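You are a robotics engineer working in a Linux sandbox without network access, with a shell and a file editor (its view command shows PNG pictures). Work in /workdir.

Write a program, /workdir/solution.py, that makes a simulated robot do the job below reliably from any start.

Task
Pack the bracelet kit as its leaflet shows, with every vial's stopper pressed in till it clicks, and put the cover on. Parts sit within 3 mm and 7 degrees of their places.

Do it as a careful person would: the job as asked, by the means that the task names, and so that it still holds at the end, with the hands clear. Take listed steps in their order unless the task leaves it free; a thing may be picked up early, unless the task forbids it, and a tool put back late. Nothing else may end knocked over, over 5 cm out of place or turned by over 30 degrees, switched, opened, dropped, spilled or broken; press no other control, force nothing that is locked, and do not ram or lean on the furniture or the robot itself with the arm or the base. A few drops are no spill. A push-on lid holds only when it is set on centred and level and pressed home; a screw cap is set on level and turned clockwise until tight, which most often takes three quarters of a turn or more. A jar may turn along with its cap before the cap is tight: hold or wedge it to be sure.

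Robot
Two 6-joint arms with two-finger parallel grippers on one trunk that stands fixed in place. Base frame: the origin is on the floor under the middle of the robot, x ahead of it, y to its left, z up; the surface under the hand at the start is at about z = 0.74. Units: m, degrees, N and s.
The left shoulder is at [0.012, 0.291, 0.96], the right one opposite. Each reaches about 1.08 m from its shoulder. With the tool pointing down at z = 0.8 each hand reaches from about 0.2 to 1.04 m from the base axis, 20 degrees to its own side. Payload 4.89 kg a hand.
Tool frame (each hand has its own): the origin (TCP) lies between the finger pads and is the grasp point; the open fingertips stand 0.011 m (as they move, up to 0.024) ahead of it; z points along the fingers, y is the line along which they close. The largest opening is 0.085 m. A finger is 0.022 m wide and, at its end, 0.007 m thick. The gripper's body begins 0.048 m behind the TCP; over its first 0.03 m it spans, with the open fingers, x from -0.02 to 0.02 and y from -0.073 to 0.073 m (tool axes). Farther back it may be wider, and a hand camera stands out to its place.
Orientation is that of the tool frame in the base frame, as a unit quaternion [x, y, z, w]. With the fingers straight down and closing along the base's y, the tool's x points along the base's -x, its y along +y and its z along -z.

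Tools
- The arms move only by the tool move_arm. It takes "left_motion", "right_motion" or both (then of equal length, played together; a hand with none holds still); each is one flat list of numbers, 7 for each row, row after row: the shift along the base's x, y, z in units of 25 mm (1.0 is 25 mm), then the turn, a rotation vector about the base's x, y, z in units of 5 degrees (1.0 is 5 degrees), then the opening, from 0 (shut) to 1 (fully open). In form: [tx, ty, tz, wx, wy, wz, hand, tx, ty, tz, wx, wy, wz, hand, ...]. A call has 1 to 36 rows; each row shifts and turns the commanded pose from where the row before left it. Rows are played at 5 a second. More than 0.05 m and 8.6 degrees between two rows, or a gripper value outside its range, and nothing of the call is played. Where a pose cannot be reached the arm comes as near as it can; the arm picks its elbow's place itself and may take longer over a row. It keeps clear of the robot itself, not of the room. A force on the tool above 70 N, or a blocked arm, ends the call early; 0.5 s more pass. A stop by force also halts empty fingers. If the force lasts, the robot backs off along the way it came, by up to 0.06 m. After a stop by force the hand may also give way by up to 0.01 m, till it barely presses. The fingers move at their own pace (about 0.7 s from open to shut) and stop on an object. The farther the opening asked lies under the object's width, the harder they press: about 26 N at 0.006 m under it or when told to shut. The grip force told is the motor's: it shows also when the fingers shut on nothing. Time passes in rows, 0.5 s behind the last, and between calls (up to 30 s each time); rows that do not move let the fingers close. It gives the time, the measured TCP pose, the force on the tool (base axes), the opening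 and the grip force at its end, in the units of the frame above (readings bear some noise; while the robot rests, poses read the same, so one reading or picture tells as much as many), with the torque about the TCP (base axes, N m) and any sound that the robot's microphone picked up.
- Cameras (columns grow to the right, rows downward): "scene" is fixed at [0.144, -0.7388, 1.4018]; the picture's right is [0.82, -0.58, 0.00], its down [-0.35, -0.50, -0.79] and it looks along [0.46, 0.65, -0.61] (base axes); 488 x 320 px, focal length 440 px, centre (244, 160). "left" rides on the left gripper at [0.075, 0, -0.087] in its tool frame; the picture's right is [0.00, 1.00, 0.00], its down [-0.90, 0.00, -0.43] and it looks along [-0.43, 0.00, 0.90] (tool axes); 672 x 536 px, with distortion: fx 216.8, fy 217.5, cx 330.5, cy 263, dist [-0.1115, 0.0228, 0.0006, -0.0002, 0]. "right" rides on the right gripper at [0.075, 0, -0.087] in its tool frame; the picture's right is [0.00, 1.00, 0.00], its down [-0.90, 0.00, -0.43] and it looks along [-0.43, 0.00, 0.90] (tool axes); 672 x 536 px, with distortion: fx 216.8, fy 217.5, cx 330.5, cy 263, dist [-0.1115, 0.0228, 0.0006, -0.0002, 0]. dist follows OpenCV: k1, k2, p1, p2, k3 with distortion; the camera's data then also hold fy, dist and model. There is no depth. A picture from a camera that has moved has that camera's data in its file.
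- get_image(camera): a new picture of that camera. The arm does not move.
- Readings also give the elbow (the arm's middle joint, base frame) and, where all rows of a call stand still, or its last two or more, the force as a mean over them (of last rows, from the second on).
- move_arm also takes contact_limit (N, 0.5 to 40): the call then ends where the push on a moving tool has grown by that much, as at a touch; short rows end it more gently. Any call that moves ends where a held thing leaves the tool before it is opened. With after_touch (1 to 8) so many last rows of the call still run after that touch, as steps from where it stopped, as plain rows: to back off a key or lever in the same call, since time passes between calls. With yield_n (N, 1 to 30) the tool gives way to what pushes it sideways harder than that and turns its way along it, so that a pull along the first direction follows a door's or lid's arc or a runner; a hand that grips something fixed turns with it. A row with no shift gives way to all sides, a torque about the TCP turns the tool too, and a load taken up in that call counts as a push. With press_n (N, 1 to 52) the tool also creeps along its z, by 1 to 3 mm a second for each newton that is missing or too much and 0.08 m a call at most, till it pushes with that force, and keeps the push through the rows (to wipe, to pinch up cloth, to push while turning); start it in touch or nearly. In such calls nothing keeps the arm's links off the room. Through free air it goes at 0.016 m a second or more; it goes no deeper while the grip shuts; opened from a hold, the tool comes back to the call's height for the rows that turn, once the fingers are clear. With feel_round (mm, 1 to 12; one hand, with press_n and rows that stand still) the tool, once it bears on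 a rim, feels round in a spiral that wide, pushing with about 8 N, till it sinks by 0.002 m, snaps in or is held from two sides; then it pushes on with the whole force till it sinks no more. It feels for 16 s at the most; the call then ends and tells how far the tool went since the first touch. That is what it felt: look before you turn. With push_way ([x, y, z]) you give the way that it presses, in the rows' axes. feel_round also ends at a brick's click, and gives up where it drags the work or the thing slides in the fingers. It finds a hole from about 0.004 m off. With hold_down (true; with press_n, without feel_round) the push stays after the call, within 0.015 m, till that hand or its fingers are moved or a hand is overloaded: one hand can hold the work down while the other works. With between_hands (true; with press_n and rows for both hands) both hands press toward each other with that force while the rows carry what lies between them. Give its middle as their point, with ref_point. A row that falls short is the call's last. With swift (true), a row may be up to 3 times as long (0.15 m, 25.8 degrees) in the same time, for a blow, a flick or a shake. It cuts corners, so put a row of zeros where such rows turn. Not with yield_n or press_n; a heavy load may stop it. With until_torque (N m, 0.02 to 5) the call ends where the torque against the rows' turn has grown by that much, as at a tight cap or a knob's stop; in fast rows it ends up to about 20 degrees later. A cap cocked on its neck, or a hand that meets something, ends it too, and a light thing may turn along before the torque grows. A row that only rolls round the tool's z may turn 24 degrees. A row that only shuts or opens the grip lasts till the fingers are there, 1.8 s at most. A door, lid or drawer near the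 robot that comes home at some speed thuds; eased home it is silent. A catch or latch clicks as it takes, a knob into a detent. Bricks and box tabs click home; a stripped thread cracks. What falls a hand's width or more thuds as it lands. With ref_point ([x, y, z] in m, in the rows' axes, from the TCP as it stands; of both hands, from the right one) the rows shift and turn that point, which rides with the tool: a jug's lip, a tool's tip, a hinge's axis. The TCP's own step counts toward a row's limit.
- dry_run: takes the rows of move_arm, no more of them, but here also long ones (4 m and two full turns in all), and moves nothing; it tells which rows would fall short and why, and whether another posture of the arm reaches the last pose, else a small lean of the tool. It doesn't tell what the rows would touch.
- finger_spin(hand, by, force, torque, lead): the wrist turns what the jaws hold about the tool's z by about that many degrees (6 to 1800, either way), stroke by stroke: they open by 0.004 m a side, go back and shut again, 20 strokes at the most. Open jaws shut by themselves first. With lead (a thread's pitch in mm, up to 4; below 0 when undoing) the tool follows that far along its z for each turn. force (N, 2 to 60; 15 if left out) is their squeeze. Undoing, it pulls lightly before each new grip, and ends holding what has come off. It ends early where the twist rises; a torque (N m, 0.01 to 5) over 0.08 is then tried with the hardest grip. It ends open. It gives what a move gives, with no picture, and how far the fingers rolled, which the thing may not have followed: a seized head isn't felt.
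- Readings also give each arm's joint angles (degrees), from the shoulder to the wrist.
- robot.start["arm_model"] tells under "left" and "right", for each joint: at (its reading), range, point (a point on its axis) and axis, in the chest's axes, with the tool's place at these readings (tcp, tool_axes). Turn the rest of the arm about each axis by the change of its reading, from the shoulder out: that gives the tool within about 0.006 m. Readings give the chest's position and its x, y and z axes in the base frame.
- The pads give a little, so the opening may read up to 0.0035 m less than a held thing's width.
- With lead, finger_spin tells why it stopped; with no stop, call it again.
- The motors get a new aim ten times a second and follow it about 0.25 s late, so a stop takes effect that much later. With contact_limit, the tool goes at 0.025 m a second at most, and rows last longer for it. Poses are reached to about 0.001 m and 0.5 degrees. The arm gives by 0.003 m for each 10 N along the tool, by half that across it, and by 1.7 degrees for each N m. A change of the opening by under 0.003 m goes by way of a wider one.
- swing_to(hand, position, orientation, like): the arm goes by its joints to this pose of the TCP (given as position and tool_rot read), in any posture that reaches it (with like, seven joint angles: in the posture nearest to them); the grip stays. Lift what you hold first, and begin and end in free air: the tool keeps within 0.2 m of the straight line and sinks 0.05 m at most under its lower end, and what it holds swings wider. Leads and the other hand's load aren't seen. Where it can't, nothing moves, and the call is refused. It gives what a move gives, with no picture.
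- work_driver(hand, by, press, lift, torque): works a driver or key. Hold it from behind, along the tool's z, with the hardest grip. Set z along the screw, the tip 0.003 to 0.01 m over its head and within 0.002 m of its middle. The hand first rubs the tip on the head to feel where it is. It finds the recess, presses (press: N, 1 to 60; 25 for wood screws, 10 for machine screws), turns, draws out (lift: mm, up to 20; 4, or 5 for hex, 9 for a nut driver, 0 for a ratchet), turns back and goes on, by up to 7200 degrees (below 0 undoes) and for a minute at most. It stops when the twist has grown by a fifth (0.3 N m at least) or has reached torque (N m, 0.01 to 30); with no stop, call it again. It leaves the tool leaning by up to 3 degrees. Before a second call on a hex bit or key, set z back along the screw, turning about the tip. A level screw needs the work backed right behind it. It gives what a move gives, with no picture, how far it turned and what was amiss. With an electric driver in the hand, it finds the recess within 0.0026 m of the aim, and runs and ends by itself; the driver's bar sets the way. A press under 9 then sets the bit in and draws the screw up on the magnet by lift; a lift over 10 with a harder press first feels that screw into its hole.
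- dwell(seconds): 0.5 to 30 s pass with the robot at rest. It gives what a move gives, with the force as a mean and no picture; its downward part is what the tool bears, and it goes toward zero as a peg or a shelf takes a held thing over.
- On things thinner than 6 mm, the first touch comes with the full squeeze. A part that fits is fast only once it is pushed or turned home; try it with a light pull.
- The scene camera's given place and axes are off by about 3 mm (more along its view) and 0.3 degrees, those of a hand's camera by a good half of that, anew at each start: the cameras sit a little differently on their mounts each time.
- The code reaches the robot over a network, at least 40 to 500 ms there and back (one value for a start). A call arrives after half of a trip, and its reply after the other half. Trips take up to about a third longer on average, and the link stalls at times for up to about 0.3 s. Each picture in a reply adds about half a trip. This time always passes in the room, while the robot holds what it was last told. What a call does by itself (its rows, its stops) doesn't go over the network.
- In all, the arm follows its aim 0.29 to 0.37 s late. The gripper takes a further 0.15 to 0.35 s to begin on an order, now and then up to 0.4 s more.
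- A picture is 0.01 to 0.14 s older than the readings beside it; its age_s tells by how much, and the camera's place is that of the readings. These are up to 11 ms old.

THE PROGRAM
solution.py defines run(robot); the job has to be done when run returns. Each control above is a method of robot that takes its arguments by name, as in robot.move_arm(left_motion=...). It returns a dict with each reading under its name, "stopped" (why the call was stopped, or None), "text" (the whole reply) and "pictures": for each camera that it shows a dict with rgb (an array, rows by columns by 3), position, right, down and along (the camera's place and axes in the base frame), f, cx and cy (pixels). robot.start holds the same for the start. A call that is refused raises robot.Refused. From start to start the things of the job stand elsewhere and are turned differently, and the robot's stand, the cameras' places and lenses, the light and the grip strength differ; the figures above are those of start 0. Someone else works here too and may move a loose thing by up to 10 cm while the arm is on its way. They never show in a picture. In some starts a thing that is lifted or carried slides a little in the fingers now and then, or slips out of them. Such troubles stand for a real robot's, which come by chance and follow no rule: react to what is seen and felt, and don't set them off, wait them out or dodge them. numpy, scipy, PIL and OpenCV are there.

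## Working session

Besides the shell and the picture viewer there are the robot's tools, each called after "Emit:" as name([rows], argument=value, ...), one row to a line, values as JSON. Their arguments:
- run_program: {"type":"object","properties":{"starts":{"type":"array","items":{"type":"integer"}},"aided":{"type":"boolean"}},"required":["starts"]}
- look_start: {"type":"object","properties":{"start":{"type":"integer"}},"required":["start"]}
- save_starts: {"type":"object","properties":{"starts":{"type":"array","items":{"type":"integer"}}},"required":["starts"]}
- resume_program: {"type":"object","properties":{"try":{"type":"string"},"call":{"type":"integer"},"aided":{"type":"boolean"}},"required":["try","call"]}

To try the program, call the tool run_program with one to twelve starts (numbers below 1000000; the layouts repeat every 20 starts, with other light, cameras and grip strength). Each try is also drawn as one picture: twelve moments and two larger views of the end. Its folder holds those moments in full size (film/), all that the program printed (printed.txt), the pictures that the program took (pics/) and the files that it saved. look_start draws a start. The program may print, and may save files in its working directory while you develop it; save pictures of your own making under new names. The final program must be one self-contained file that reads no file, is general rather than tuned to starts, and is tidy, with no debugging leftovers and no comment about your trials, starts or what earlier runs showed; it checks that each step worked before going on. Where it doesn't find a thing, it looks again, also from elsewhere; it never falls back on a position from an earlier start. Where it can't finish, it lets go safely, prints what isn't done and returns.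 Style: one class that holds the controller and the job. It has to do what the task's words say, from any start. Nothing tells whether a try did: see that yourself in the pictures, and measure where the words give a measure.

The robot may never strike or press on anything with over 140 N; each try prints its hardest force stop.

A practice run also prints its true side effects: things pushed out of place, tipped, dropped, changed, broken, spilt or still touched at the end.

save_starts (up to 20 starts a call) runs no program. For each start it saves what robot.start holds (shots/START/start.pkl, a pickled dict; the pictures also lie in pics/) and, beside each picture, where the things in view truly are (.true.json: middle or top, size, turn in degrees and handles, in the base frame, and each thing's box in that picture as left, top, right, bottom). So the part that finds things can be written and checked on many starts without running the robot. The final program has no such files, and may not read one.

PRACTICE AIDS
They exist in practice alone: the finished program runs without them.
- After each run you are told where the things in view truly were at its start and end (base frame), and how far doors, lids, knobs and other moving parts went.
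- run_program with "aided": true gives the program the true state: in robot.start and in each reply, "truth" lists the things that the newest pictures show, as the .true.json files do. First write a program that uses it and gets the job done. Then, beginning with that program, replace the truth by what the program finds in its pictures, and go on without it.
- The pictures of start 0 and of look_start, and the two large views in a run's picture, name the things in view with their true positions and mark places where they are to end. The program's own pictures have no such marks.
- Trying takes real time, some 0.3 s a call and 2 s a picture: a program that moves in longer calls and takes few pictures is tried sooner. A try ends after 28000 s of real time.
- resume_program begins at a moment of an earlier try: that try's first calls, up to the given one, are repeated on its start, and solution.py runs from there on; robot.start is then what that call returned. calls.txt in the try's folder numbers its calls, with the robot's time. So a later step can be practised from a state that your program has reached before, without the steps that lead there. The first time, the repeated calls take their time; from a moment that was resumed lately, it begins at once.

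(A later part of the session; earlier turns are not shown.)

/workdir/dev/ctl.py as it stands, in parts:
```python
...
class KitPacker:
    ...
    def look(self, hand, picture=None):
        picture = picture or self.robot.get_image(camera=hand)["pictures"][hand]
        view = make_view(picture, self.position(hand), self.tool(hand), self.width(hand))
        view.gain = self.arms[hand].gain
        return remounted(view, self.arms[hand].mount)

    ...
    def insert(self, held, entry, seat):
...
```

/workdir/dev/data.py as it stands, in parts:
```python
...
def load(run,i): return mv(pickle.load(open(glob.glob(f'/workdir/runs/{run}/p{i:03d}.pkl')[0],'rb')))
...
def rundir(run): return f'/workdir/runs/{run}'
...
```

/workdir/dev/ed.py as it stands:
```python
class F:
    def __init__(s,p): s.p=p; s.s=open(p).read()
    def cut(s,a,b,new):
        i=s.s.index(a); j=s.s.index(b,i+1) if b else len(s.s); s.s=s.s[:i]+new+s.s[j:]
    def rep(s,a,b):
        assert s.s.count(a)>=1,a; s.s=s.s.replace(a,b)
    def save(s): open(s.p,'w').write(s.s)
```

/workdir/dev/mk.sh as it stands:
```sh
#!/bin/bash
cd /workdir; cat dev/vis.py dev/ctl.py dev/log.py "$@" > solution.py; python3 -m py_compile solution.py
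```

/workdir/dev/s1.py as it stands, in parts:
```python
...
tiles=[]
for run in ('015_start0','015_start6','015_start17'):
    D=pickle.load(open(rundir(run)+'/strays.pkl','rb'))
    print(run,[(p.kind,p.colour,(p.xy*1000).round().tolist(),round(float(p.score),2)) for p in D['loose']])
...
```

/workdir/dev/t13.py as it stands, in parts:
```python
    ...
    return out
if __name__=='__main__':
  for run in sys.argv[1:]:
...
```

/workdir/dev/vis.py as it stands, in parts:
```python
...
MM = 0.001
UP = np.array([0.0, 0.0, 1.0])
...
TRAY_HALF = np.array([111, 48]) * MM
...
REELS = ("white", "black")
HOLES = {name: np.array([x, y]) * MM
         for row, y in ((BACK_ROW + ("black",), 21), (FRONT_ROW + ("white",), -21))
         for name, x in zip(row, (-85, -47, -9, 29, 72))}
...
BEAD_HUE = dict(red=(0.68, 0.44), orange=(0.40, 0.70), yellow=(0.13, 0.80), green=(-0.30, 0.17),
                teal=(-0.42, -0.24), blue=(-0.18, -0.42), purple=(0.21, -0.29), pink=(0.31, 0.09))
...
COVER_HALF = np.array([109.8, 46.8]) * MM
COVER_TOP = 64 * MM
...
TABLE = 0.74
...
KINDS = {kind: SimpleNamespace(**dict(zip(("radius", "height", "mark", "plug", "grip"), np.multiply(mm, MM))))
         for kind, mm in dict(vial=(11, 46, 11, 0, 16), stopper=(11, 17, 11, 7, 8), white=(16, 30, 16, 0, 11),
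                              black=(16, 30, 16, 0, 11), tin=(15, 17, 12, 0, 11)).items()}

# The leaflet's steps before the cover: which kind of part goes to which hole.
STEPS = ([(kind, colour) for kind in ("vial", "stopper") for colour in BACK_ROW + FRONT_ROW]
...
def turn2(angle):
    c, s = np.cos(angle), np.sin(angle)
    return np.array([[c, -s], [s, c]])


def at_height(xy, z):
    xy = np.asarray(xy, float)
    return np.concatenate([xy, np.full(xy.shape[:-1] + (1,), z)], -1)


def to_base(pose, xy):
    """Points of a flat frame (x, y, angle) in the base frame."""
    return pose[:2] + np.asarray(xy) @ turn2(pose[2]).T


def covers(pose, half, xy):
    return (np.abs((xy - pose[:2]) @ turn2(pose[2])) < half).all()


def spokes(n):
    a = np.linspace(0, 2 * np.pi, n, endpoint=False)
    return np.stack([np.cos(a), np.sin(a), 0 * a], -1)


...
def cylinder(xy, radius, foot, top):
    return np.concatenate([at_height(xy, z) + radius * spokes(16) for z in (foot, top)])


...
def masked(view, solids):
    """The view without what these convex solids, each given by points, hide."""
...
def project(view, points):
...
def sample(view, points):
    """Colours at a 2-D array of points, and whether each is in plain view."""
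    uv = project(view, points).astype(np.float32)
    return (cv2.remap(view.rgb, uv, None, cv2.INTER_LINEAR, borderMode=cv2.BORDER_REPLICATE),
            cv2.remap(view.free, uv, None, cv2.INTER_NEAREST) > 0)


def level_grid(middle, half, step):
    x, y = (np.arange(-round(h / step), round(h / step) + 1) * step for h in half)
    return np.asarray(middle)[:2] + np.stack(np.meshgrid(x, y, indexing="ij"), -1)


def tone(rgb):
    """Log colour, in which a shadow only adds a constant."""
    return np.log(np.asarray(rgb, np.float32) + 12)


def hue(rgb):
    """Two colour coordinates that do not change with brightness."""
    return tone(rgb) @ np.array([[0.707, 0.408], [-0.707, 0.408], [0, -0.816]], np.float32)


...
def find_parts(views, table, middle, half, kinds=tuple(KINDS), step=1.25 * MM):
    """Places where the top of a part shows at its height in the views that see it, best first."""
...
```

View /workdir/v/m.png

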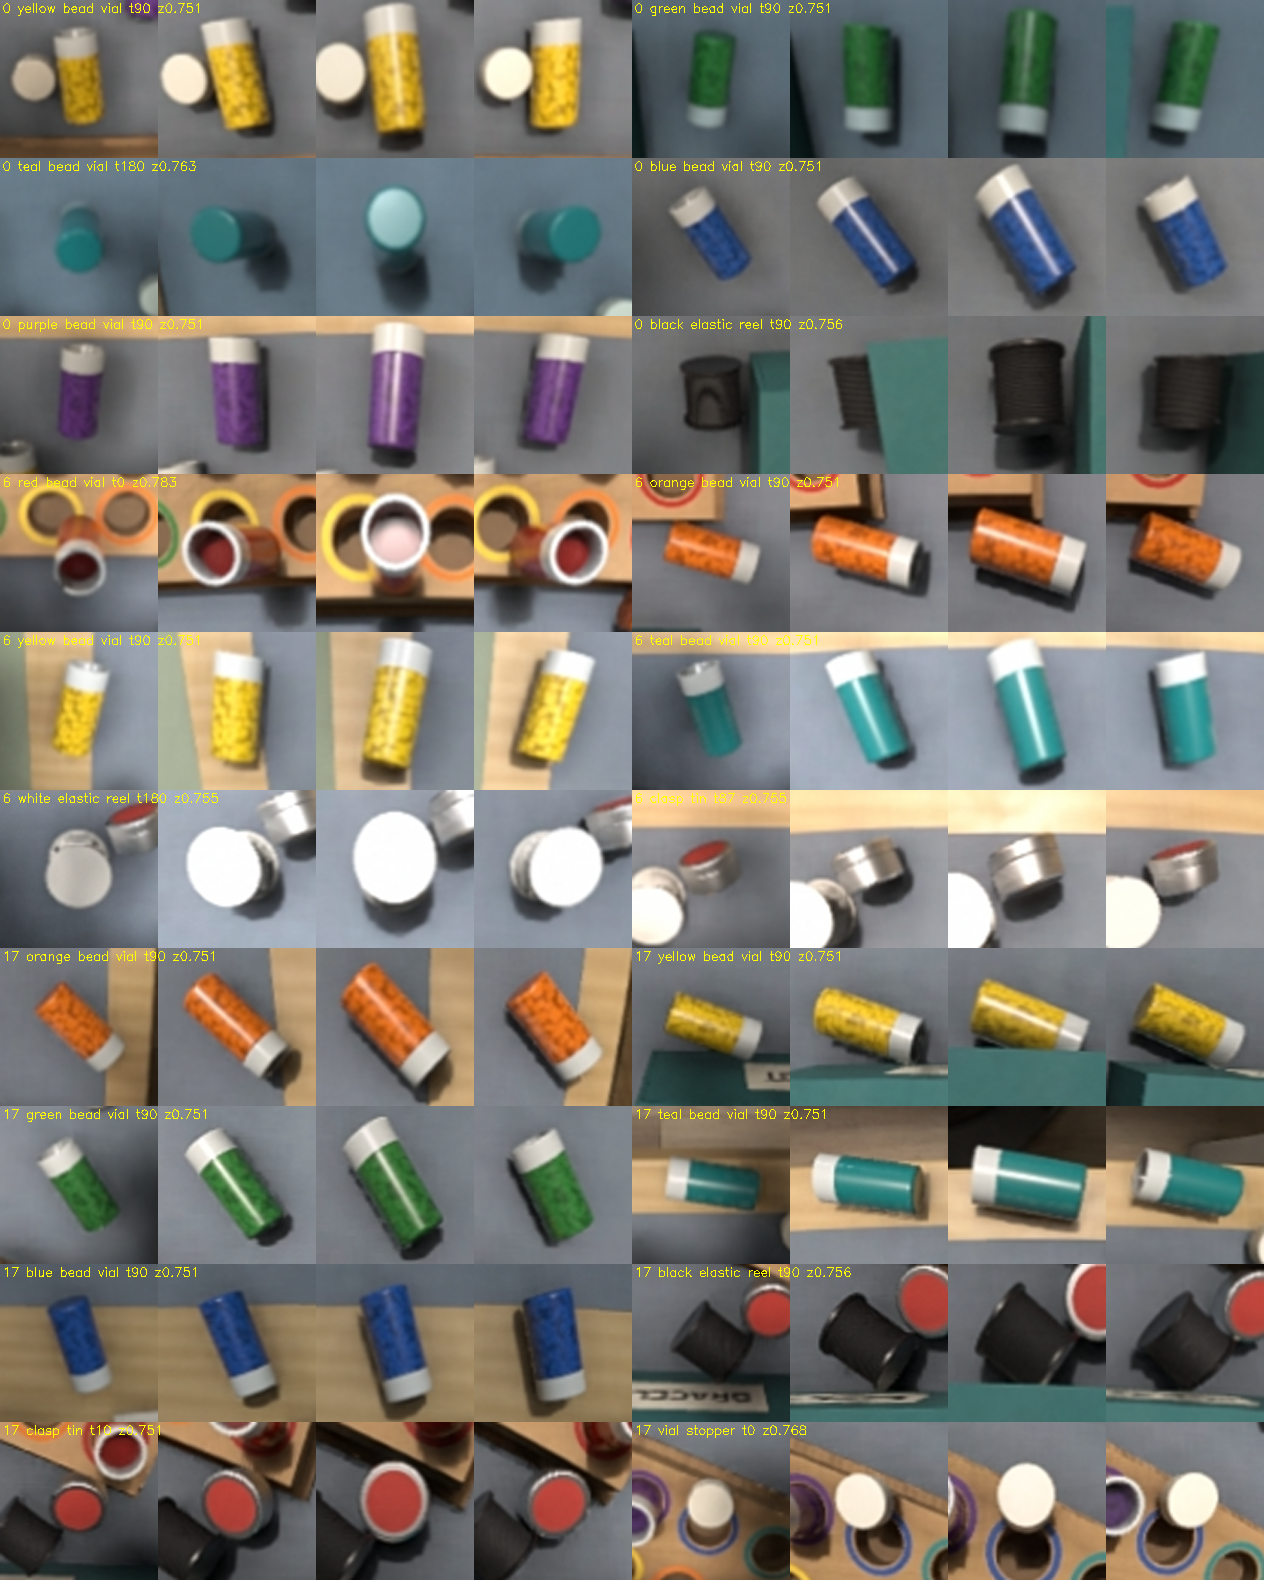

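```bash
cd /workdir && cat > dev/stray.py <<'E'


# Each kind's profile from the middle of its foot to the middle of its top: the radius and height
# (mm) of each corner, and the paint of the stretch that leads to it.
PROFILES = dict(
    vial=((11, 0, "beads"), (11, 36, "beads"), (11, 46, "pale"), (8.8, 46, "pale"), (0, 46, None)),
    stopper=((8.25, 0, "pale"), (8.25, 7, "pale"), (11, 7, "pale"), (11, 17, "pale"), (0, 17, "pale")),
    tin=((15, 0, "metal"), (15, 17, "metal"), (12, 17, "metal"), (0, 17, "lid")),
    **{kind: ((16, 0, paint), (16, 2, paint), (14.5, 2, paint), (14.5, 28, paint), (16, 28, paint),
              (16, 30, paint), (0, 30, paint)) for kind, paint in zip(REELS, ("pale", "dark"))})
PAINTS = ("beads", "pale", "dark", "metal", "lid")


def unit(vectors):
    return vectors / (np.linalg.norm(vectors, axis=-1, keepdims=True) + 1e-12)


def ramp(values, low, high):
    return np.clip((values - low) / (high - low), 0, 1)


def paint_maps(view, colour):
    """How well each pixel matches each of PAINTS, with beads of that colour."""
    rgb = view.rgb / view.gain
    hues = hue(rgb) @ (1, 1j)

    def like(target, least):
        ratio = hues / complex(*target)
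        return ramp(np.abs(np.angle(ratio, deg=True)), 28, 14) * ramp(np.abs(ratio), least, 1.6 * least)

    def above_surroundings(channel):
        return tone(channel) - tone(cv2.medianBlur(np.uint8(np.clip(channel, 0, 255)), 71))

    grey = ramp(np.abs(hues), 0.3, 0.18)
    pale = grey * ramp(above_surroundings(rgb.min(-1)), 0.03, 0.25)
    dark = grey * ramp(above_surroundings(rgb.max(-1)), -0.15, -0.5)
    metal = np.maximum(pale, ramp(np.abs(hues - 0.04j), 0.12, 0.07))
    return np.float32([like(BEAD_HUE[colour or "red"], 0.4), pale, dark, metal, like(BEAD_HUE["red"], 0.4)])


def edge_map(view, blur):
    """The local edge direction as a doubled angle, of length near 1 on a clear edge."""
    gy, gx = np.gradient(cv2.GaussianBlur(tone(view.rgb), (0, 0), 0.6), axis=(0, 1))
    doubled = ((gx + 1j * gy) ** 2).mean(-1)
    doubled /= np.abs(doubled) + 0.07 ** 2
    return cv2.GaussianBlur(np.float32(np.dstack([doubled.real, doubled.imag])), (0, 0), blur)


def shape_points(kind):
    """Sample points of a kind, for a camera that lies toward their x: its skin and its edges.

    Skin rows: place, normal, area, paint. Edge rows: place, direction, length, and the two
    normals that meet there. Places are taken from the part's middle, with z along its axis."""
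    skin, edges = [], []
    corner = np.array([(0, 0)] + [row[:2] for row in PROFILES[kind]]) * MM - (0, KINDS[kind].height / 2)
    steps = np.diff(corner, axis=0)
    normals = unit(steps[:, ::-1] * (1, -1))

    def spun(rz, out):
        return rz[0] * out + rz[1] * UP

    for i, (_, _, paint) in enumerate(PROFILES[kind]):
        length = np.linalg.norm(steps[i])
        count = int(length / (7 * MM)) + 1
        for rz in corner[i] + steps[i] * (np.arange(count)[:, None] + 0.5) / count:
            if paint:
                skin += [(*spun(rz, out), *spun(normals[i], out), rz[0] * length / count, PAINTS.index(paint))
                         for out in spokes(9) if out[0] > 0 or normals[i, 1]]
            if normals[i, 0] and length > 3 * MM:
                edges += [(*spun(rz, (0, side, 0) * np.ones(3)), *UP, length / count, 1, 0, 0, 1, 0, 0)
                          for side in (-1, 1)]
        if i and corner[i, 0] and min(length, np.linalg.norm(steps[i - 1])) + max(
                length, np.linalg.norm(steps[i - 1])) > 5 * MM and np.cross([*steps[i - 1], 0], [*steps[i], 0])[2] >= 0:
            edges += [(*spun(corner[i], out), *np.cross(UP, out), corner[i, 0] * np.pi / 7,
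                       *spun(normals[i - 1], out), *spun(normals[i], out)) for out in spokes(14)]
    return np.array(skin), np.array(edges), corner


def pose_scores(looks, shape, middles, axes):
    """How well a shape at each of these poses fits the paints and edges in the pictures."""
    skin, edges, corner = shape
    total, weight = np.zeros((2, len(middles)))
    for view, paints, slopes in looks:
        toward = unit(view.origin - middles)
        lengthwise = (toward * axes).sum(-1)
        side = unit(toward - lengthwise[:, None] * axes)
        frames = np.stack([side, np.cross(axes, side), axes], 1)
        ray = (frames @ toward[..., None])[..., 0]

        def pixels(places):
            return project(view, middles[:, None] + places @ frames).astype(np.float32)

        def unhidden(places):
            free = True
            for radius, z in corner[1:-1]:
                run = (z - places[:, 2]) / (ray[:, 2:] + 1e-9)
                free &= (run < MM) | (np.hypot(places[:, 0] + run * ray[:, :1], places[:, 1]) > radius - 0.5 * MM)
            return free

        uv = pixels(skin[:, :3])
        seen = cv2.remap(view.free, uv, None, cv2.INTER_NEAREST).mean(1)
        area = np.maximum(ray @ skin[:, 3:6].T, 0) * skin[:, 6] * unhidden(skin[:, :3])
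        match = np.zeros(area.shape)
        for index in set(skin[:, 7]):
            match[:, skin[:, 7] == index] = cv2.remap(paints[int(index)], uv[:, skin[:, 7] == index], None, cv2.INTER_LINEAR)
        uv = pixels(edges[:, :3])
        along = (pixels(edges[:, :3] + MM * edges[:, 3:6]) - uv) @ (1, 1j)
        length = (np.abs(along) * edges[:, 6] * unhidden(edges[:, :3])
                  * (np.maximum(ray @ edges[:, 7:10].T, ray @ edges[:, 10:13].T) > 0))
        across = -(along.conj() / (np.abs(along) + 1e-6)) ** 2
        found = (cv2.remap(slopes, uv, None, cv2.INTER_LINEAR) @ (1, 1j) * across).real
        score = ((match * area).sum(1) / (area.sum(1) + 1e-12)) * np.maximum((found * length).sum(1) / length.sum(1), 0) ** 0.7
        w = (seen > 0.9) * toward[:, 2] ** 2
        total, weight = total + w * score, weight + w
    return total / (weight + 0.2)


def fit_part(looks, kind, middle, spread, rounds=9):
    """The pose near a place that fits best, by a narrowing random search: middle, axis, score."""
    rng, shape = np.random.default_rng(0), shape_points(kind)
    middles, axes = middle + rng.normal(0, spread, (600, 3)), unit(rng.normal(size=(600, 3)))
    for step in range(rounds):
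        middles[:, 2] = np.maximum(middles[:, 2], TABLE - MM + half_extent(kind, axes[:, 2]))
        scores = pose_scores(looks, shape, middles, axes)
        best = np.argsort(-scores)[:max(24 - 3 * step, 3)]
        if step == rounds - 1:
            return middles[best[0]], axes[best[0]], scores[best[0]]
        parents, size = np.resize(best, 200), 0.72 ** step * (np.arange(200) >= len(best))[:, None]
        middles = middles[parents] + rng.normal(0, 3 * MM, (200, 3)) * size
        axes = unit(axes[parents] + rng.normal(0, 0.25, (200, 3)) * size)
        axes[-40:] *= -1


def half_extent(kind, upward):
    """How far a part reaches below its middle, by the upward share of its axis."""
    radius, height = np.array([row[:2] for row in PROFILES[kind]]).T * MM
    upward = np.asarray(upward)[..., None]
    return (radius * np.sqrt(np.maximum(1 - upward ** 2, 0)) - (height - KINDS[kind].height / 2) * upward).max(-1)
E
cat > dev/s2.py <<'E'
from data import *
exec(open('/workdir/dev/stray.py').read())
def kc(n):
    w=n.split(); return ('vial',w[0]) if w[-1]=='vial' else ('stopper',None) if w[-1]=='stopper' else ('tin',None) if w[-1]=='tin' else (w[0],None)
def draw(v,kind,m,a,sz=72,k=2.2):
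    u=project(v,m); im=np.clip(cv2.resize(cv2.getRectSubPix(v.rgb,(sz,sz),tuple(map(float,u))),None,fx=k,fy=k,interpolation=cv2.INTER_CUBIC),0,255).astype(np.uint8)[:,:,::-1].copy()
    e=unit(np.cross(a,[0.3,0.5,0.1])); f=np.cross(a,e); S=spokes(24); P=[r for r in PROFILES[kind] if r[0]]
    for j,(r,h,_) in enumerate((P[0],max(P,key=lambda r:(r[1],r[0])))):
        p=(project(v,m+(h*MM-KINDS[kind].height/2)*a+r*MM*(S[:,:1]*e+S[:,1:2]*f))-u+sz/2)*k
        cv2.polylines(im,[np.int32(p*16)],True,[(255,255,0),(255,0,255)][j],1,cv2.LINE_AA,4)
    return im
if __name__=='__main__':
  for run in ('015_start0','015_start6','015_start17'):
    D=pickle.load(open(rundir(run)+'/strays.pkl','rb'))
    for t in D['strays']:
        kind,col=kc(t['name']); V=[view(run,c) for c in t['calls']]; t0=time.time()
        L=[(v,paint_maps(v,col),edge_map(v,1.0)) for v in V]; t1=time.time()
        m,a,sc=fit_part(L,kind,np.array(t['centre'])+[.004,-.003,.004],.004)
        print(run[9:],t['name'],'err',((m-t['centre'])*1000).round(1),'tilt %.0f/%d'%(np.degrees(np.arccos(a[2])),t['tilt']),'score %.2f'%sc,'t %.1f %.1f'%(t1-t0,time.time()-t1))
E
python3 dev/s2.py
```

```text
0 yellow bead vial err [-2.3 -0.7  0.7] tilt 86/90 score 0.55 t 0.4 0.2
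0 green bead vial err [-0.5  0.2  0.7] tilt 89/90 score 0.52 t 0.3 0.2
0 teal bead vial err [-0.5  0.9  0.2] tilt 177/180 score 0.27 t 0.4 0.2
0 blue bead vial err [-0.9 -0.   2. ] tilt 89/90 score 0.48 t 0.3 0.2
0 purple bead vial err [-2.   0.3 -0.6] tilt 89/90 score 0.43 t 0.3 0.2
0 black elastic reel err [-1.6  0.8 -0.2] tilt 93/90 score 0.48 t 0.3 0.2
6 red bead vial err [-0.1  0.9  0.8] tilt 3/0 score 0.35 t 0.3 0.2
6 orange bead vial err [ 0.  -0.  -0.6] tilt 89/90 score 0.56 t 0.3 0.2
6 yellow bead vial err [-1.7 -0.3  0.1] tilt 88/90 score 0.52 t 0.3 0.2
6 teal bead vial err [-1.1  0.4 -0.6] tilt 89/90 score 0.47 t 0.3 0.2
6 white elastic reel err [-1.3 -0.4  1.3] tilt 2/180 score 0.56 t 0.3 0.2
6 clasp tin err [-0.5 -1.  -0.4] tilt 86/87 score 0.47 t 0.3 0.1
17 orange bead vial err [-0.1  0.5 -0.8] tilt 89/90 score 0.54 t 0.3 0.2
17 yellow bead vial err [ 0.2  1.1 -0.4] tilt 88/90 score 0.51 t 0.3 0.2
17 green bead vial err [ 0.3 -0.8 -0.6] tilt 89/90 score 0.47 t 0.3 0.2
17 teal bead vial err [ 0.1  0.4 -0.3] tilt 90/90 score 0.53 t 0.3 0.2
17 blue bead vial err [1.  0.7 0.3] tilt 87/90 score 0.57 t 0.4 0.2
17 black elastic reel err [ 0.5 -0.1 -0.9] tilt 90/90 score 0.55 t 0.3 0.2
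17 clasp tin err [ 1.   0.  -0.9] tilt 3/10 score 0.56 t 0.3 0.1
17 vial stopper err [ 0.1 -0.4  1.1] tilt 1/0 score 0.63 t 0.4 0.1
```

```bash
cd /workdir && cat >> dev/stray.py <<'E'


def find_strays(views, kind, colour, places, tries=14):
    """Parts of a kind in any pose near these places (a 3-D grid; NaN where none can be), best first."""
    looks = [(view, paint_maps(view, colour), edge_map(view, 1.0)) for view in views]
    paint = PAINTS.index(PROFILES[kind][1][2])
    points = np.nan_to_num(places).reshape(len(places), -1, 3)
    total, weight = np.zeros((2,) + points.shape[:2])
    for view, paints, _ in looks:
        size = view.focal[0] * KINDS[kind].radius / (view.origin[2] - TABLE)
        image = paints[paint:paint + 1 + (kind == "tin")].max(0)
        blobs = cv2.GaussianBlur(image, (0, 0), 0.5 * size) - 0.7 * cv2.GaussianBlur(image, (0, 0), 2 * size)
        match, seen = sample(SimpleNamespace(**{**vars(view), "rgb": blobs}), points)
        w = seen * unit(view.origin - points)[..., 2] ** 2
        total, weight = total + w * match, weight + w
    score = (total / (weight + 0.2)).reshape(places.shape[:-1]) * np.isfinite(places[..., 0])
    peaks = (score == maximum_filter(score, (5, 5, 99))) & (score > 0.04)
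    found = []
    for place in places[peaks][np.argsort(-score[peaks])[:tries]]:
        near = sorted(looks, key=lambda look: np.linalg.norm(look[0].origin - place))[:5]
        middle, axis, fit = fit_part(near, kind, place, 5 * MM)
        found.append(SimpleNamespace(kind=kind, colour=colour, xy=middle[:2], z=middle[2], axis=axis, score=fit))
    return sorted(found, key=lambda part: -part.score)
E
cat > dev/s3.py <<'E'
from s2 import *
def places_for(D):
    tray,cover=D['tray'],D['cover']
    grid=level_grid(tray[:2],(0.3,0.52),0.004)
    inside=lambda pose,half:(np.abs((grid-pose[:2])@turn2(pose[2]))<half).all(-1)
    floor=TABLE+COVER_TOP*inside(cover,COVER_HALF)
    z=floor[...,None]+np.where(inside(tray,TRAY_HALF+0.01)[...,None],np.linspace(0.016,0.075,6),np.linspace(0.009,0.029,6))
    P=np.concatenate([np.broadcast_to(grid[:,:,None],z.shape+(2,)),z[...,None]],-1)
    posts=[(*p.xy,KINDS[p.kind].radius,TABLE+KINDS[p.kind].height) for p in D['loose']]+[(*to_base(tray,HOLES[n]),0.011,0.791) for n,k in D['packed'].items() if k]
    for x,y,r,top in posts: P[(np.hypot(P[...,0]-x,P[...,1]-y)<r+0.004)&(P[...,2]<top+0.003)]=np.nan
    return P
if __name__=='__main__':
  rows=[]
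  for run in ('015_start0','015_start6','015_start17'):
    D=pickle.load(open(rundir(run)+'/strays.pkl','rb')); V=[view(run,c) for c in D['survey']]; P=places_for(D)
    for kind,col in [('vial',c) for c in BEAD_HUE if not D['packed'][c]]+[(k,None) for k in('stopper','white','black','tin')]:
        t0=time.time(); F=find_strays(V,kind,col,P); T=[t for t in D['strays'] if kc(t['name'])==(kind,col)]
        s=' '.join(('*' if any(np.linalg.norm(p.xy-t['centre'][:2])<0.005 for t in T) else '')+'%.2f'%p.score for p in F[:5])
        print(run[9:],kind,col,len(T),s,'t%.0f'%(time.time()-t0))
        if kind!='vial':
            for p in F[:4]:
                m=np.r_[p.xy,p.z]; v=min(V,key=lambda v:np.linalg.norm(v.origin-m)+(not sample(v,m[None,None])[1].all())); im=draw(v,kind,m,p.axis,50,2.2); cv2.putText(im,'%s %.2f %d'%(kind[:3],p.score,np.degrees(np.arccos(p.axis[2]))),(1,10),0,0.38,(0,255,255),1); rows.append(im)
            rows+= [np.zeros((110,110,3),np.uint8)]*(4-len(F[:4]))
  cv2.imwrite('/workdir/v/m.png',np.vstack([np.hstack(rows[i:i+8]) for i in range(0,len(rows),8)]))
E
python3 dev/s3.py
```

```text
0 vial yellow 1 *0.55 0.38 0.25 0.24 0.23 t4
0 vial green 1 *0.37 0.04 t1
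0 vial teal 1 0.41 0.40 0.33 *0.33 0.33 t4
0 vial blue 1 *0.49 0.22 0.04 t2
0 vial purple 1 0.30 0.19 0.05 t2
0 stopper None 0 0.64 0.63 0.63 0.61 0.60 t3
0 white None 0 0.42 0.40 0.38 0.33 0.31 t4
0 black None 1 *0.43 0.28 0.24 0.18 0.17 t4
0 tin None 0 0.44 0.42 0.38 0.36 0.34 t3
6 vial red 1 *0.38 0.28 0.27 0.13 0.11 t4
6 vial orange 1 *0.53 0.26 0.25 0.22 0.22 t4
6 vial yellow 1 *0.47 0.40 0.26 0.25 0.25 t4
6 vial green 0 0.24 0.21 0.21 0.09 0.07 t2
6 vial teal 1 0.39 0.33 0.32 0.31 0.31 t4
6 stopper None 0 0.58 0.55 0.54 0.50 0.50 t3
6 white None 1 0.39 0.39 0.31 0.31 0.31 t4
6 black None 0 0.53 0.42 0.41 0.23 0.22 t4
6 tin None 1 0.45 0.43 0.39 0.37 0.35 t3
17 vial orange 1 *0.55 0.51 0.27 0.26 0.23 t4
17 vial yellow 1 *0.51 0.42 0.26 0.24 0.23 t4
17 vial green 1 *0.48 0.07 t1
17 vial teal 1 *0.52 0.40 0.36 0.35 0.28 t4
17 vial blue 1 *0.49 0.25 0.14 0.08 0.06 t2
17 stopper None 1 0.59 *0.58 0.53 0.51 0.48 t3
17 white None 0 0.36 0.32 0.32 0.28 0.28 t4
17 black None 1 *0.56 0.37 0.36 0.22 0.21 t4
17 tin None 1 0.54 0.44 0.41 0.39 0.38 t3
```

View /workdir/v/m.png

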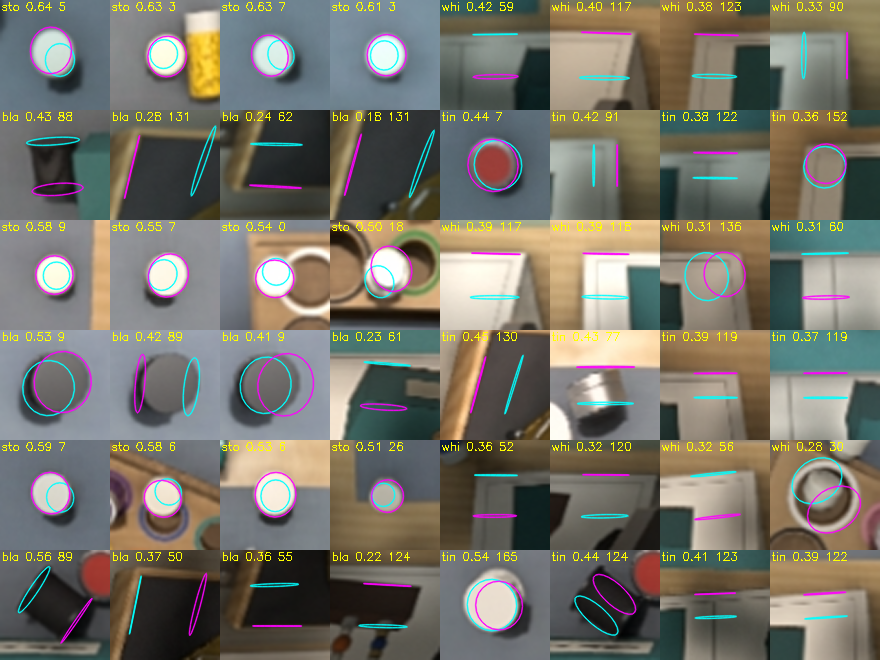

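```bash
cd /workdir && cat > dev/s4.py <<'E'
from s2 import *
for run in ('015_start0','015_start6','015_start17'):
    D=pickle.load(open(rundir(run)+'/strays.pkl','rb'))
    for t in D['strays']:
        kind,col=kc(t['name'])
        if kind!='vial': continue
        V=[view(run,c) for c in t['calls']]; H=[]
        for v in V:
            rgb,_=sample(v,at_height(level_grid(t['centre'],(.005,.005),.001),t['centre'][2]+.005)); H.append(hue(np.median(rgb.reshape(-1,3),0)/v.gain))
        r=(np.array(H)@(1,1j))/complex(*BEAD_HUE[col]); print(run[9:],col,np.angle(r,deg=True).round(),abs(r).round(2))
E
python3 dev/s4.py
```

```text
0 yellow [3. 2. 1. 3.] [1.59 1.16 0.95 1.34]
0 green [5. 2. 0. 5.] [1.56 1.33 1.02 1.34]
0 teal [ 0. -0. -3.  0.] [1.76 1.19 0.25 1.46]
0 blue [-5.  4.  1. -4.] [1.56 1.02 1.19 1.51]
0 purple [3. 2. 2. 1.] [1.37 1.15 0.66 1.06]
6 red [-1. 12.  8.  5.] [0.77 0.4  0.17 0.29]
6 orange [6. 4. 5. 6.] [1.25 1.03 1.07 1.35]
6 yellow [3. 3. 1. 4.] [1.49 1.2  0.77 0.95]
6 teal [-1. -1. -2. -1.] [1.45 0.95 0.9  1.43]
17 orange [7. 0. 3. 8.] [1.45 0.98 1.12 1.47]
17 yellow [1. 2. 1. 3.] [1.14 1.18 0.9  1.33]
17 green [ 2. -3. -3.  1.] [1.45 0.86 0.97 1.41]
17 teal [0. 1. 0. 0.] [1.11 1.31 0.99 1.54]
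17 blue [-7. -5. -4. -5.] [1.83 1.61 1.52 1.63]
```

```bash
cd /workdir && cat > dev/stray.py <<'E'


def paint_maps(view, colour):
    """How well each pixel matches each of PAINTS, with beads of that colour."""
    rgb = view.rgb / view.gain
    hues = hue(rgb) @ (1, 1j)

    def like(name):
        ratio = hues / complex(*BEAD_HUE[name])
        return ramp(np.abs(np.angle(ratio, deg=True)), 22, 11) * ramp(np.abs(ratio), 0.35, 0.6)

    def above_surroundings(channel):
        return tone(channel) - tone(cv2.medianBlur(np.uint8(np.clip(channel, 0, 255)), 71))

    grey = ramp(np.abs(hues), 0.3, 0.18)
    pale = grey * ramp(above_surroundings(rgb.min(-1)), 0.03, 0.25)
    dark = grey * ramp(above_surroundings(rgb.max(-1)), -0.15, -0.5)
    metal = np.max([pale, 0.6 * dark, 0.6 * ramp(np.abs(hues - 0.04j), 0.12, 0.07)], 0)
    return np.float32([like(colour or "red"), pale, dark, metal, like("red")])


def edge_map(view):
    """The direction across the edge at each pixel as a doubled angle, near 1 long on a clear edge."""
    gy, gx = np.gradient(cv2.GaussianBlur(tone(view.rgb), (0, 0), 0.6), axis=(0, 1))
    doubled = ((gx + 1j * gy) ** 2).mean(-1)
    doubled /= np.abs(doubled) + 0.07 ** 2
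    return cv2.GaussianBlur(np.float32(np.dstack([doubled.real, doubled.imag])), (0, 0), 1)


def evidence(views, colour):
    return [(view, paint_maps(view, colour), edge_map(view)) for view in views]


def profile(kind):
    """The corners of a kind's profile: radius, and height over the part's middle."""
    return np.array([(0, 0)] + [row[:2] for row in PROFILES[kind]]) * MM - (0, KINDS[kind].height / 2)


def depth_below(kind, axes):
    """How far a part with its axis that way reaches below its middle."""
    radius, height = profile(kind).T
    upward = axes[..., 2:]
    return (radius * np.sqrt(np.maximum(1 - upward ** 2, 0)) - height * upward).max(-1)


def shape_points(kind):
    """Points on a part whose axis is z, for a camera that lies toward x.

    Rows of the skin hold place, normal, area and paint; rows of the edges hold place,
    direction, length and the two normals that meet there."""
    def spun(point, out):
        return point[0] * np.asarray(out) + point[1] * UP

    skin, edges, corner = [], [], profile(kind)
    steps = np.diff(corner, axis=0)
    normals, lengths = unit(steps[:, ::-1] * (1, -1)), np.linalg.norm(steps, axis=1)
    for i, (_, _, paint) in enumerate(PROFILES[kind]):
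        count = int(lengths[i] / (7 * MM)) + 1
        for point in corner[i] + steps[i] * (np.arange(count)[:, None] + 0.5) / count:
            skin += [(*spun(point, out), *spun(normals[i], out), point[0] * lengths[i] / count,
                      PAINTS.index(paint)) for out in spokes(9) if paint and (out[0] > 0 or normals[i, 1])]
            edges += [(*spun(point, (0, side, 0)), *UP, lengths[i] / count, 1, 0, 0, -1, 0, 0)
                      for side in (-1, 1) if normals[i, 0]]
        if i and normals[i - 1] @ steps[i] <= 0 and lengths[i - 1] + lengths[i] > 5 * MM:
            edges += [(*spun(corner[i], out), *np.cross(UP, out), corner[i, 0] * np.pi / 7,
                       *spun(normals[i - 1], out), *spun(normals[i], out)) for out in spokes(14)]
    return np.array(skin), np.array(edges)


def pose_scores(looks, kind, middles, axes):
    """How well a part at each of these poses fits the paints and the edges in the pictures."""
    skin, edges = shape_points(kind)
    body = PAINTS.index(PROFILES[kind][1][2])
    halo = edges[:, :3] + 4 * MM * unit(edges[:, :3])
    total, weight = np.zeros((2, len(middles)))
    for view, paints, slopes in looks:
        toward = unit(view.origin - middles)
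        side = unit(toward - (toward * axes).sum(-1, keepdims=True) * axes)
        frames = np.stack([side, np.cross(axes, side), axes], 1)
        ray = (frames @ toward[..., None])[..., 0]

        def pixels(places):
            return np.float32(project(view, middles[:, None] + places @ frames))

        def at(image, uv):
            return cv2.remap(image, uv, None, cv2.INTER_LINEAR)

        def unhidden(places):
            radius, height = profile(kind)[1:-1].T[..., None, None]
            run = (height - places[:, 2]) / (ray[:, 2:] + 1e-9)
            off = np.hypot(places[:, 0] + run * ray[:, :1], places[:, 1])
            return ((run < MM) | (off > radius - 0.5 * MM)).all(0)

        def mean(values, weights):
            return (values * weights).sum(1) / (weights.sum(1) + 1e-15)

        uv = pixels(skin[:, :3])
        seen = at(view.free, uv).mean(1) > 0.9
        painted = mean(sum(at(paints[int(i)], uv) * (skin[:, 7] == i) for i in set(skin[:, 7])),
                       np.maximum(ray @ skin[:, 3:6].T, 0) * skin[:, 6] * unhidden(skin[:, :3]))
        uv = pixels(edges[:, :3])
        along = (pixels(edges[:, :3] + MM * edges[:, 3:6]) - uv) @ (1, 1j)
        length = np.abs(along) * edges[:, 6] * unhidden(edges[:, :3])
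        first, second = ray @ edges[:, 7:10].T > 0, ray @ edges[:, 10:13].T > 0
        aligned = -(at(slopes, uv) @ (1, 1j) * np.exp(-2j * np.angle(along))).real
        outlined = np.maximum(mean(aligned, length * (first | second)), 0)
        spilling = mean(at(paints[body], pixels(halo)), length * (first ^ second))
        w = seen * toward[:, 2] ** 2
        total, weight = total + w * painted * outlined ** 0.7 * (1 - 0.7 * spilling), weight + w
    return total / (weight + 0.2)


def fit_part(looks, kind, middle, support, rounds=9):
    """The resting pose near a place that fits best, by a narrowing random search."""
    rng = np.random.default_rng(0)
    middles, axes = middle + rng.normal(0, 5 * MM, (600, 3)), unit(rng.normal(size=(600, 3)))
    for step in range(rounds):
        middles[:, 2] = np.clip(middles[:, 2], *(support(middles[:, :2]) + depth_below(kind, axes)))
        scores = pose_scores(looks, kind, middles, axes)
        best = np.argsort(-scores)[:max(24 - 3 * step, 3)]
        part = SimpleNamespace(kind=kind, colour=None, xy=middles[best[0], :2], z=middles[best[0], 2],
                               axis=axes[best[0]], score=scores[best[0]])
        parents, size = np.resize(best, 200), 0.72 ** step * (np.arange(200) >= len(best))[:, None]
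        middles = middles[parents] + rng.normal(0, 3 * MM, (200, 3)) * size
        axes = unit(axes[parents] + rng.normal(0, 0.25, (200, 3)) * size)
        axes[-40:] *= -1
    return part


def blob_scores(looks, kind, points):
    """How much of a patch of the part's paint and size shows at each of a 2-D array of points."""
    body = PAINTS.index(PROFILES[kind][1][2])
    total, weight = np.zeros((2,) + points.shape[:2])
    for view, paints, _ in looks:
        size = view.focal[0] * KINDS[kind].radius / (view.origin[2] - TABLE)
        image = paints[body:body + 1 + (kind == "tin")].max(0)
        blobs = cv2.GaussianBlur(image, (0, 0), 0.5 * size) - 0.7 * cv2.GaussianBlur(image, (0, 0), 2 * size)
        match, seen = sample(SimpleNamespace(**{**vars(view), "rgb": blobs}), points)
        w = seen * unit(view.origin - points)[..., 2] ** 2
        total, weight = total + w * match, weight + w
    return total / (weight + 0.2)


def find_strays(looks, earlier, kind, grid, support):
    """Places on a grid where a part in any pose shows that the earlier looks lack, best first."""
    low, high = support(grid)
    levels = np.linspace(low + 9 * MM, high + 20 * MM, 6, axis=-1)
    places = np.concatenate([np.repeat(grid[:, :, None], 6, 2), levels[..., None]], -1)
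    now, before = (blob_scores(l, kind, places.reshape(len(grid), -1, 3)) for l in (looks, earlier))
    score = (now - np.maximum(before, 0)).reshape(levels.shape)
    peaks = (score == maximum_filter(score, (7, 7, 11))) & (score > 0.04)
    found = []
    for place in places[peaks][np.argsort(-score[peaks])[:16]]:
        near = np.argsort([np.linalg.norm(look[0].origin - place) for look in looks])[:5]
        part = fit_part([looks[i] for i in near], kind, place, support)
        part.score -= pose_scores(earlier, kind, at_height(part.xy, part.z)[None], part.axis[None])[0]
        found.append(part)
    return sorted(found, key=lambda part: -part.score)
E
python3 - <<'E'
import sys; sys.path.insert(0,'dev')
from ed import F
f=F('dev/vis.py')
f.rep('''# The leaflet's steps''','''# Each kind's profile from the middle of its foot to the middle of its top: the radius and the
# height (mm) of each corner, and the paint of the stretch that leads to it.
PAINTS = ("beads", "pale", "dark", "metal", "lid")
PROFILES = dict(
    vial=((11, 0, "beads"), (11, 36, "beads"), (11, 46, "pale"), (8.8, 46, "pale"), (0, 46, None)),
    stopper=((8.25, 0, "pale"), (8.25, 7, "pale"), (11, 7, "pale"), (11, 17, "pale"), (0, 17, "pale")),
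    tin=((15, 0, "metal"), (15, 17, "metal"), (12, 17, "metal"), (0, 17, "lid")),
    **{kind: ((16, 0, paint), (16, 2, paint), (14.5, 2, paint), (14.5, 28, paint), (16, 28, paint),
              (16, 30, paint), (0, 30, paint)) for kind, paint in zip(REELS, ("pale", "dark"))})

# The leaflet's steps''')
f.rep("< half).all()\n","< half).all(-1)\n")
f.rep("def spokes(n):",'''def unit(vectors):
    return vectors / (np.linalg.norm(vectors, axis=-1, keepdims=True) + 1e-12)


def ramp(values, zero, one):
    return np.clip((values - zero) / (one - zero), 0, 1)


def spokes(n):''')
f.save()
E
cat > dev/s3.py <<'E'
from s2 import *
def support_for(D):
    tray,cover=D['tray'],D['cover']
    posts=[(*p.xy,KINDS[p.kind].radius,TABLE+KINDS[p.kind].height) for p in D['loose']]+[(*to_base(tray,HOLES[n]),0.011,0.791) for n,k in D['packed'].items() if k]
    def support(xy):
        low=TABLE+COVER_TOP*covers(cover,COVER_HALF,xy)
        for x,y,r,top in posts: low=np.where(np.linalg.norm(xy-(x,y),axis=-1)<r+.006,np.maximum(low,top-.007),low)
        return np.array([low-MM,np.maximum(low+MM,(TABLE+0.062)*covers(tray,TRAY_HALF+.015,xy))])
    return support
if __name__=='__main__':
  rows=[]
  for run in ('015_start0','015_start6','015_start17'):
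    D=pickle.load(open(rundir(run)+'/strays.pkl','rb')); V=[view(run,c) for c in D['survey']]; S=support_for(D)
    V0=[view(run,l['call']) for l in looks(run) if l['who']=='survey'][:8]; P0=[p for p in find_parts(V0,TABLE,D['tray'][:2],(0.32,0.46)) if p.score>0.4]
    V0=[masked(v,[cylinder(p.xy,KINDS[p.kind].radius+.002,TABLE,TABLE+KINDS[p.kind].height) for p in P0]) for v in V0]
    for kind,col in [('vial',c) for c in BEAD_HUE if not D['packed'][c]]+[(k,None) for k in('stopper','white','black','tin')]:
        t0=time.time(); F=find_strays(evidence(V,col),evidence(V0,col),kind,level_grid(D['tray'],(0.3,0.52),.004),S); T=[t for t in D['strays'] if kc(t['name'])==(kind,col)]
        s=' '.join(('*' if any(np.linalg.norm(p.xy-t['centre'][:2])<0.007 for t in T) else '')+'%.2f'%p.score for p in F[:5])
        print(run[9:],kind,col,len(T),s,'t%.0f'%(time.time()-t0),end=' | ')
        if kind!='vial':
            for p in F[:4]:
                m=np.r_[p.xy,p.z]; v=min(V,key=lambda v:np.linalg.norm(v.origin-m)+(not sample(v,m[None,None])[1].all())); im=draw(v,kind,m,p.axis,50,2.2); cv2.putText(im,'%s %.2f %d'%(kind[:3],p.score,np.degrees(np.arccos(p.axis[2]))),(1,10),0,0.38,(0,255,255),1); rows.append(im)
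            rows+= [np.zeros((110,110,3),np.uint8)]*(4-len(F[:4]))
    print()
    for t in D['strays']:
        kind,col=kc(t['name']); p=fit_part(evidence([view(run,c) for c in t['calls']],col),kind,np.array(t['centre'])+[.004,-.003,.004],support_for({**D,'loose':[]}))
        print(t['name'][:6],((np.r_[p.xy,p.z]-t['centre'])*1000).round(1),'%.0f/%d'%(np.degrees(np.arccos(p.axis[2])),t['tilt']),'%.2f'%p.score,end=' | ')
    print()
  cv2.imwrite('/workdir/v/m.png',np.vstack([np.hstack(rows[i:i+8]) for i in range(0,len(rows),8)]))
E
python3 dev/s3.py
```

```text
0 vial yellow 1 *0.55 0.04 0.04 0.02 0.02 t7 | 0 vial green 1 *0.34 0.03 t3 | 0 vial teal 1 *0.35 0.08 0.05 0.05 0.04 t7 | 0 vial blue 1 *0.50 0.02 t3 | 0 vial purple 1 0.30 0.03 t3 | 0 stopper None 0 0.55 0.54 0.53 0.52 0.49 t6 | 0 white None 0 0.35 0.13 0.12 0.11 0.11 t7 | 0 black None 1 *0.35 0.09 0.07 0.06 0.05 t7 | 0 tin None 0 0.37 0.24 0.24 0.22 0.22 t6 | 
yellow [-2.3 -0.6  1. ] 85/90 0.55 | green  [-0.6  0.   0.7] 88/90 0.51 | teal b [-0.3  0.5 -0.3] 177/180 0.28 | blue b [-1.4  0.3 -0.6] 90/90 0.52 | purple [-2.   0.5 -0.5] 89/90 0.43 | black  [-1.6  0.8 -0.4] 92/90 0.36 | 
6 vial red 1 *0.31 0.09 0.09 0.09 0.07 t6 | 6 vial orange 1 *0.48 0.17 0.15 0.12 0.12 t7 | 6 vial yellow 1 *0.45 0.27 0.12 0.12 0.09 t6 | 6 vial green 0 0.13 0.11 0.10 0.02 t3 | 6 vial teal 1 0.30 0.06 0.05 0.03 0.03 t7 | 6 stopper None 0 0.51 0.48 0.46 0.45 0.44 t6 | 6 white None 1 *0.34 0.14 0.12 0.12 0.12 t8 | 6 black None 0 0.27 0.19 0.11 0.10 0.08 t7 | 6 tin None 1 0.34 0.22 0.21 *0.21 0.21 t6 | 
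red be [-5.8  1.1 -0.2] 14/0 0.29 | orange [-0.1  0.1 -0.5] 89/90 0.52 | yellow [-1.6 -0.3  0.4] 89/90 0.50 | teal b [-0.9  0.1 -0.8] 89/90 0.48 | white  [-1.1 -0.2  0.9] 2/180 0.56 | clasp  [-0.8 -0.5 -0.4] 85/87 0.26 | 
17 vial orange 1 *0.52 0.18 0.15 0.12 0.12 t7 | 17 vial yellow 1 *0.52 0.29 0.13 0.11 0.10 t7 | 17 vial green 1 *0.48 0.07 0.07 t3 | 17 vial teal 1 *0.52 0.12 0.06 0.05 0.05 t7 | 17 vial blue 1 *0.49 0.14 0.08 0.02 t3 | 17 stopper None 1 *0.58 0.48 0.47 0.39 0.39 t6 | 17 white None 0 0.29 0.19 0.13 0.13 0.12 t6 | 17 black None 1 *0.44 0.09 0.08 0.06 0.06 t7 | 17 tin None 1 0.32 *0.26 0.23 0.22 0.21 t5 | 
orange [-0.4  0.4 -0.8] 90/90 0.53 | yellow [ 0.2  1.1 -0.3] 88/90 0.52 | green  [ 0.3 -0.6 -0.5] 89/90 0.47 | teal b [-0.3  0.5 -0.3] 89/90 0.53 | blue b [1.  0.5 0.6] 86/90 0.57 | black  [ 0.3  0.  -0.9] 90/90 0.46 | clasp  [ 1.  -1.  -0.2] 8/10 0.39 | vial s [-0.7 -0.6  2.5] 6/0 0.62 | 
```

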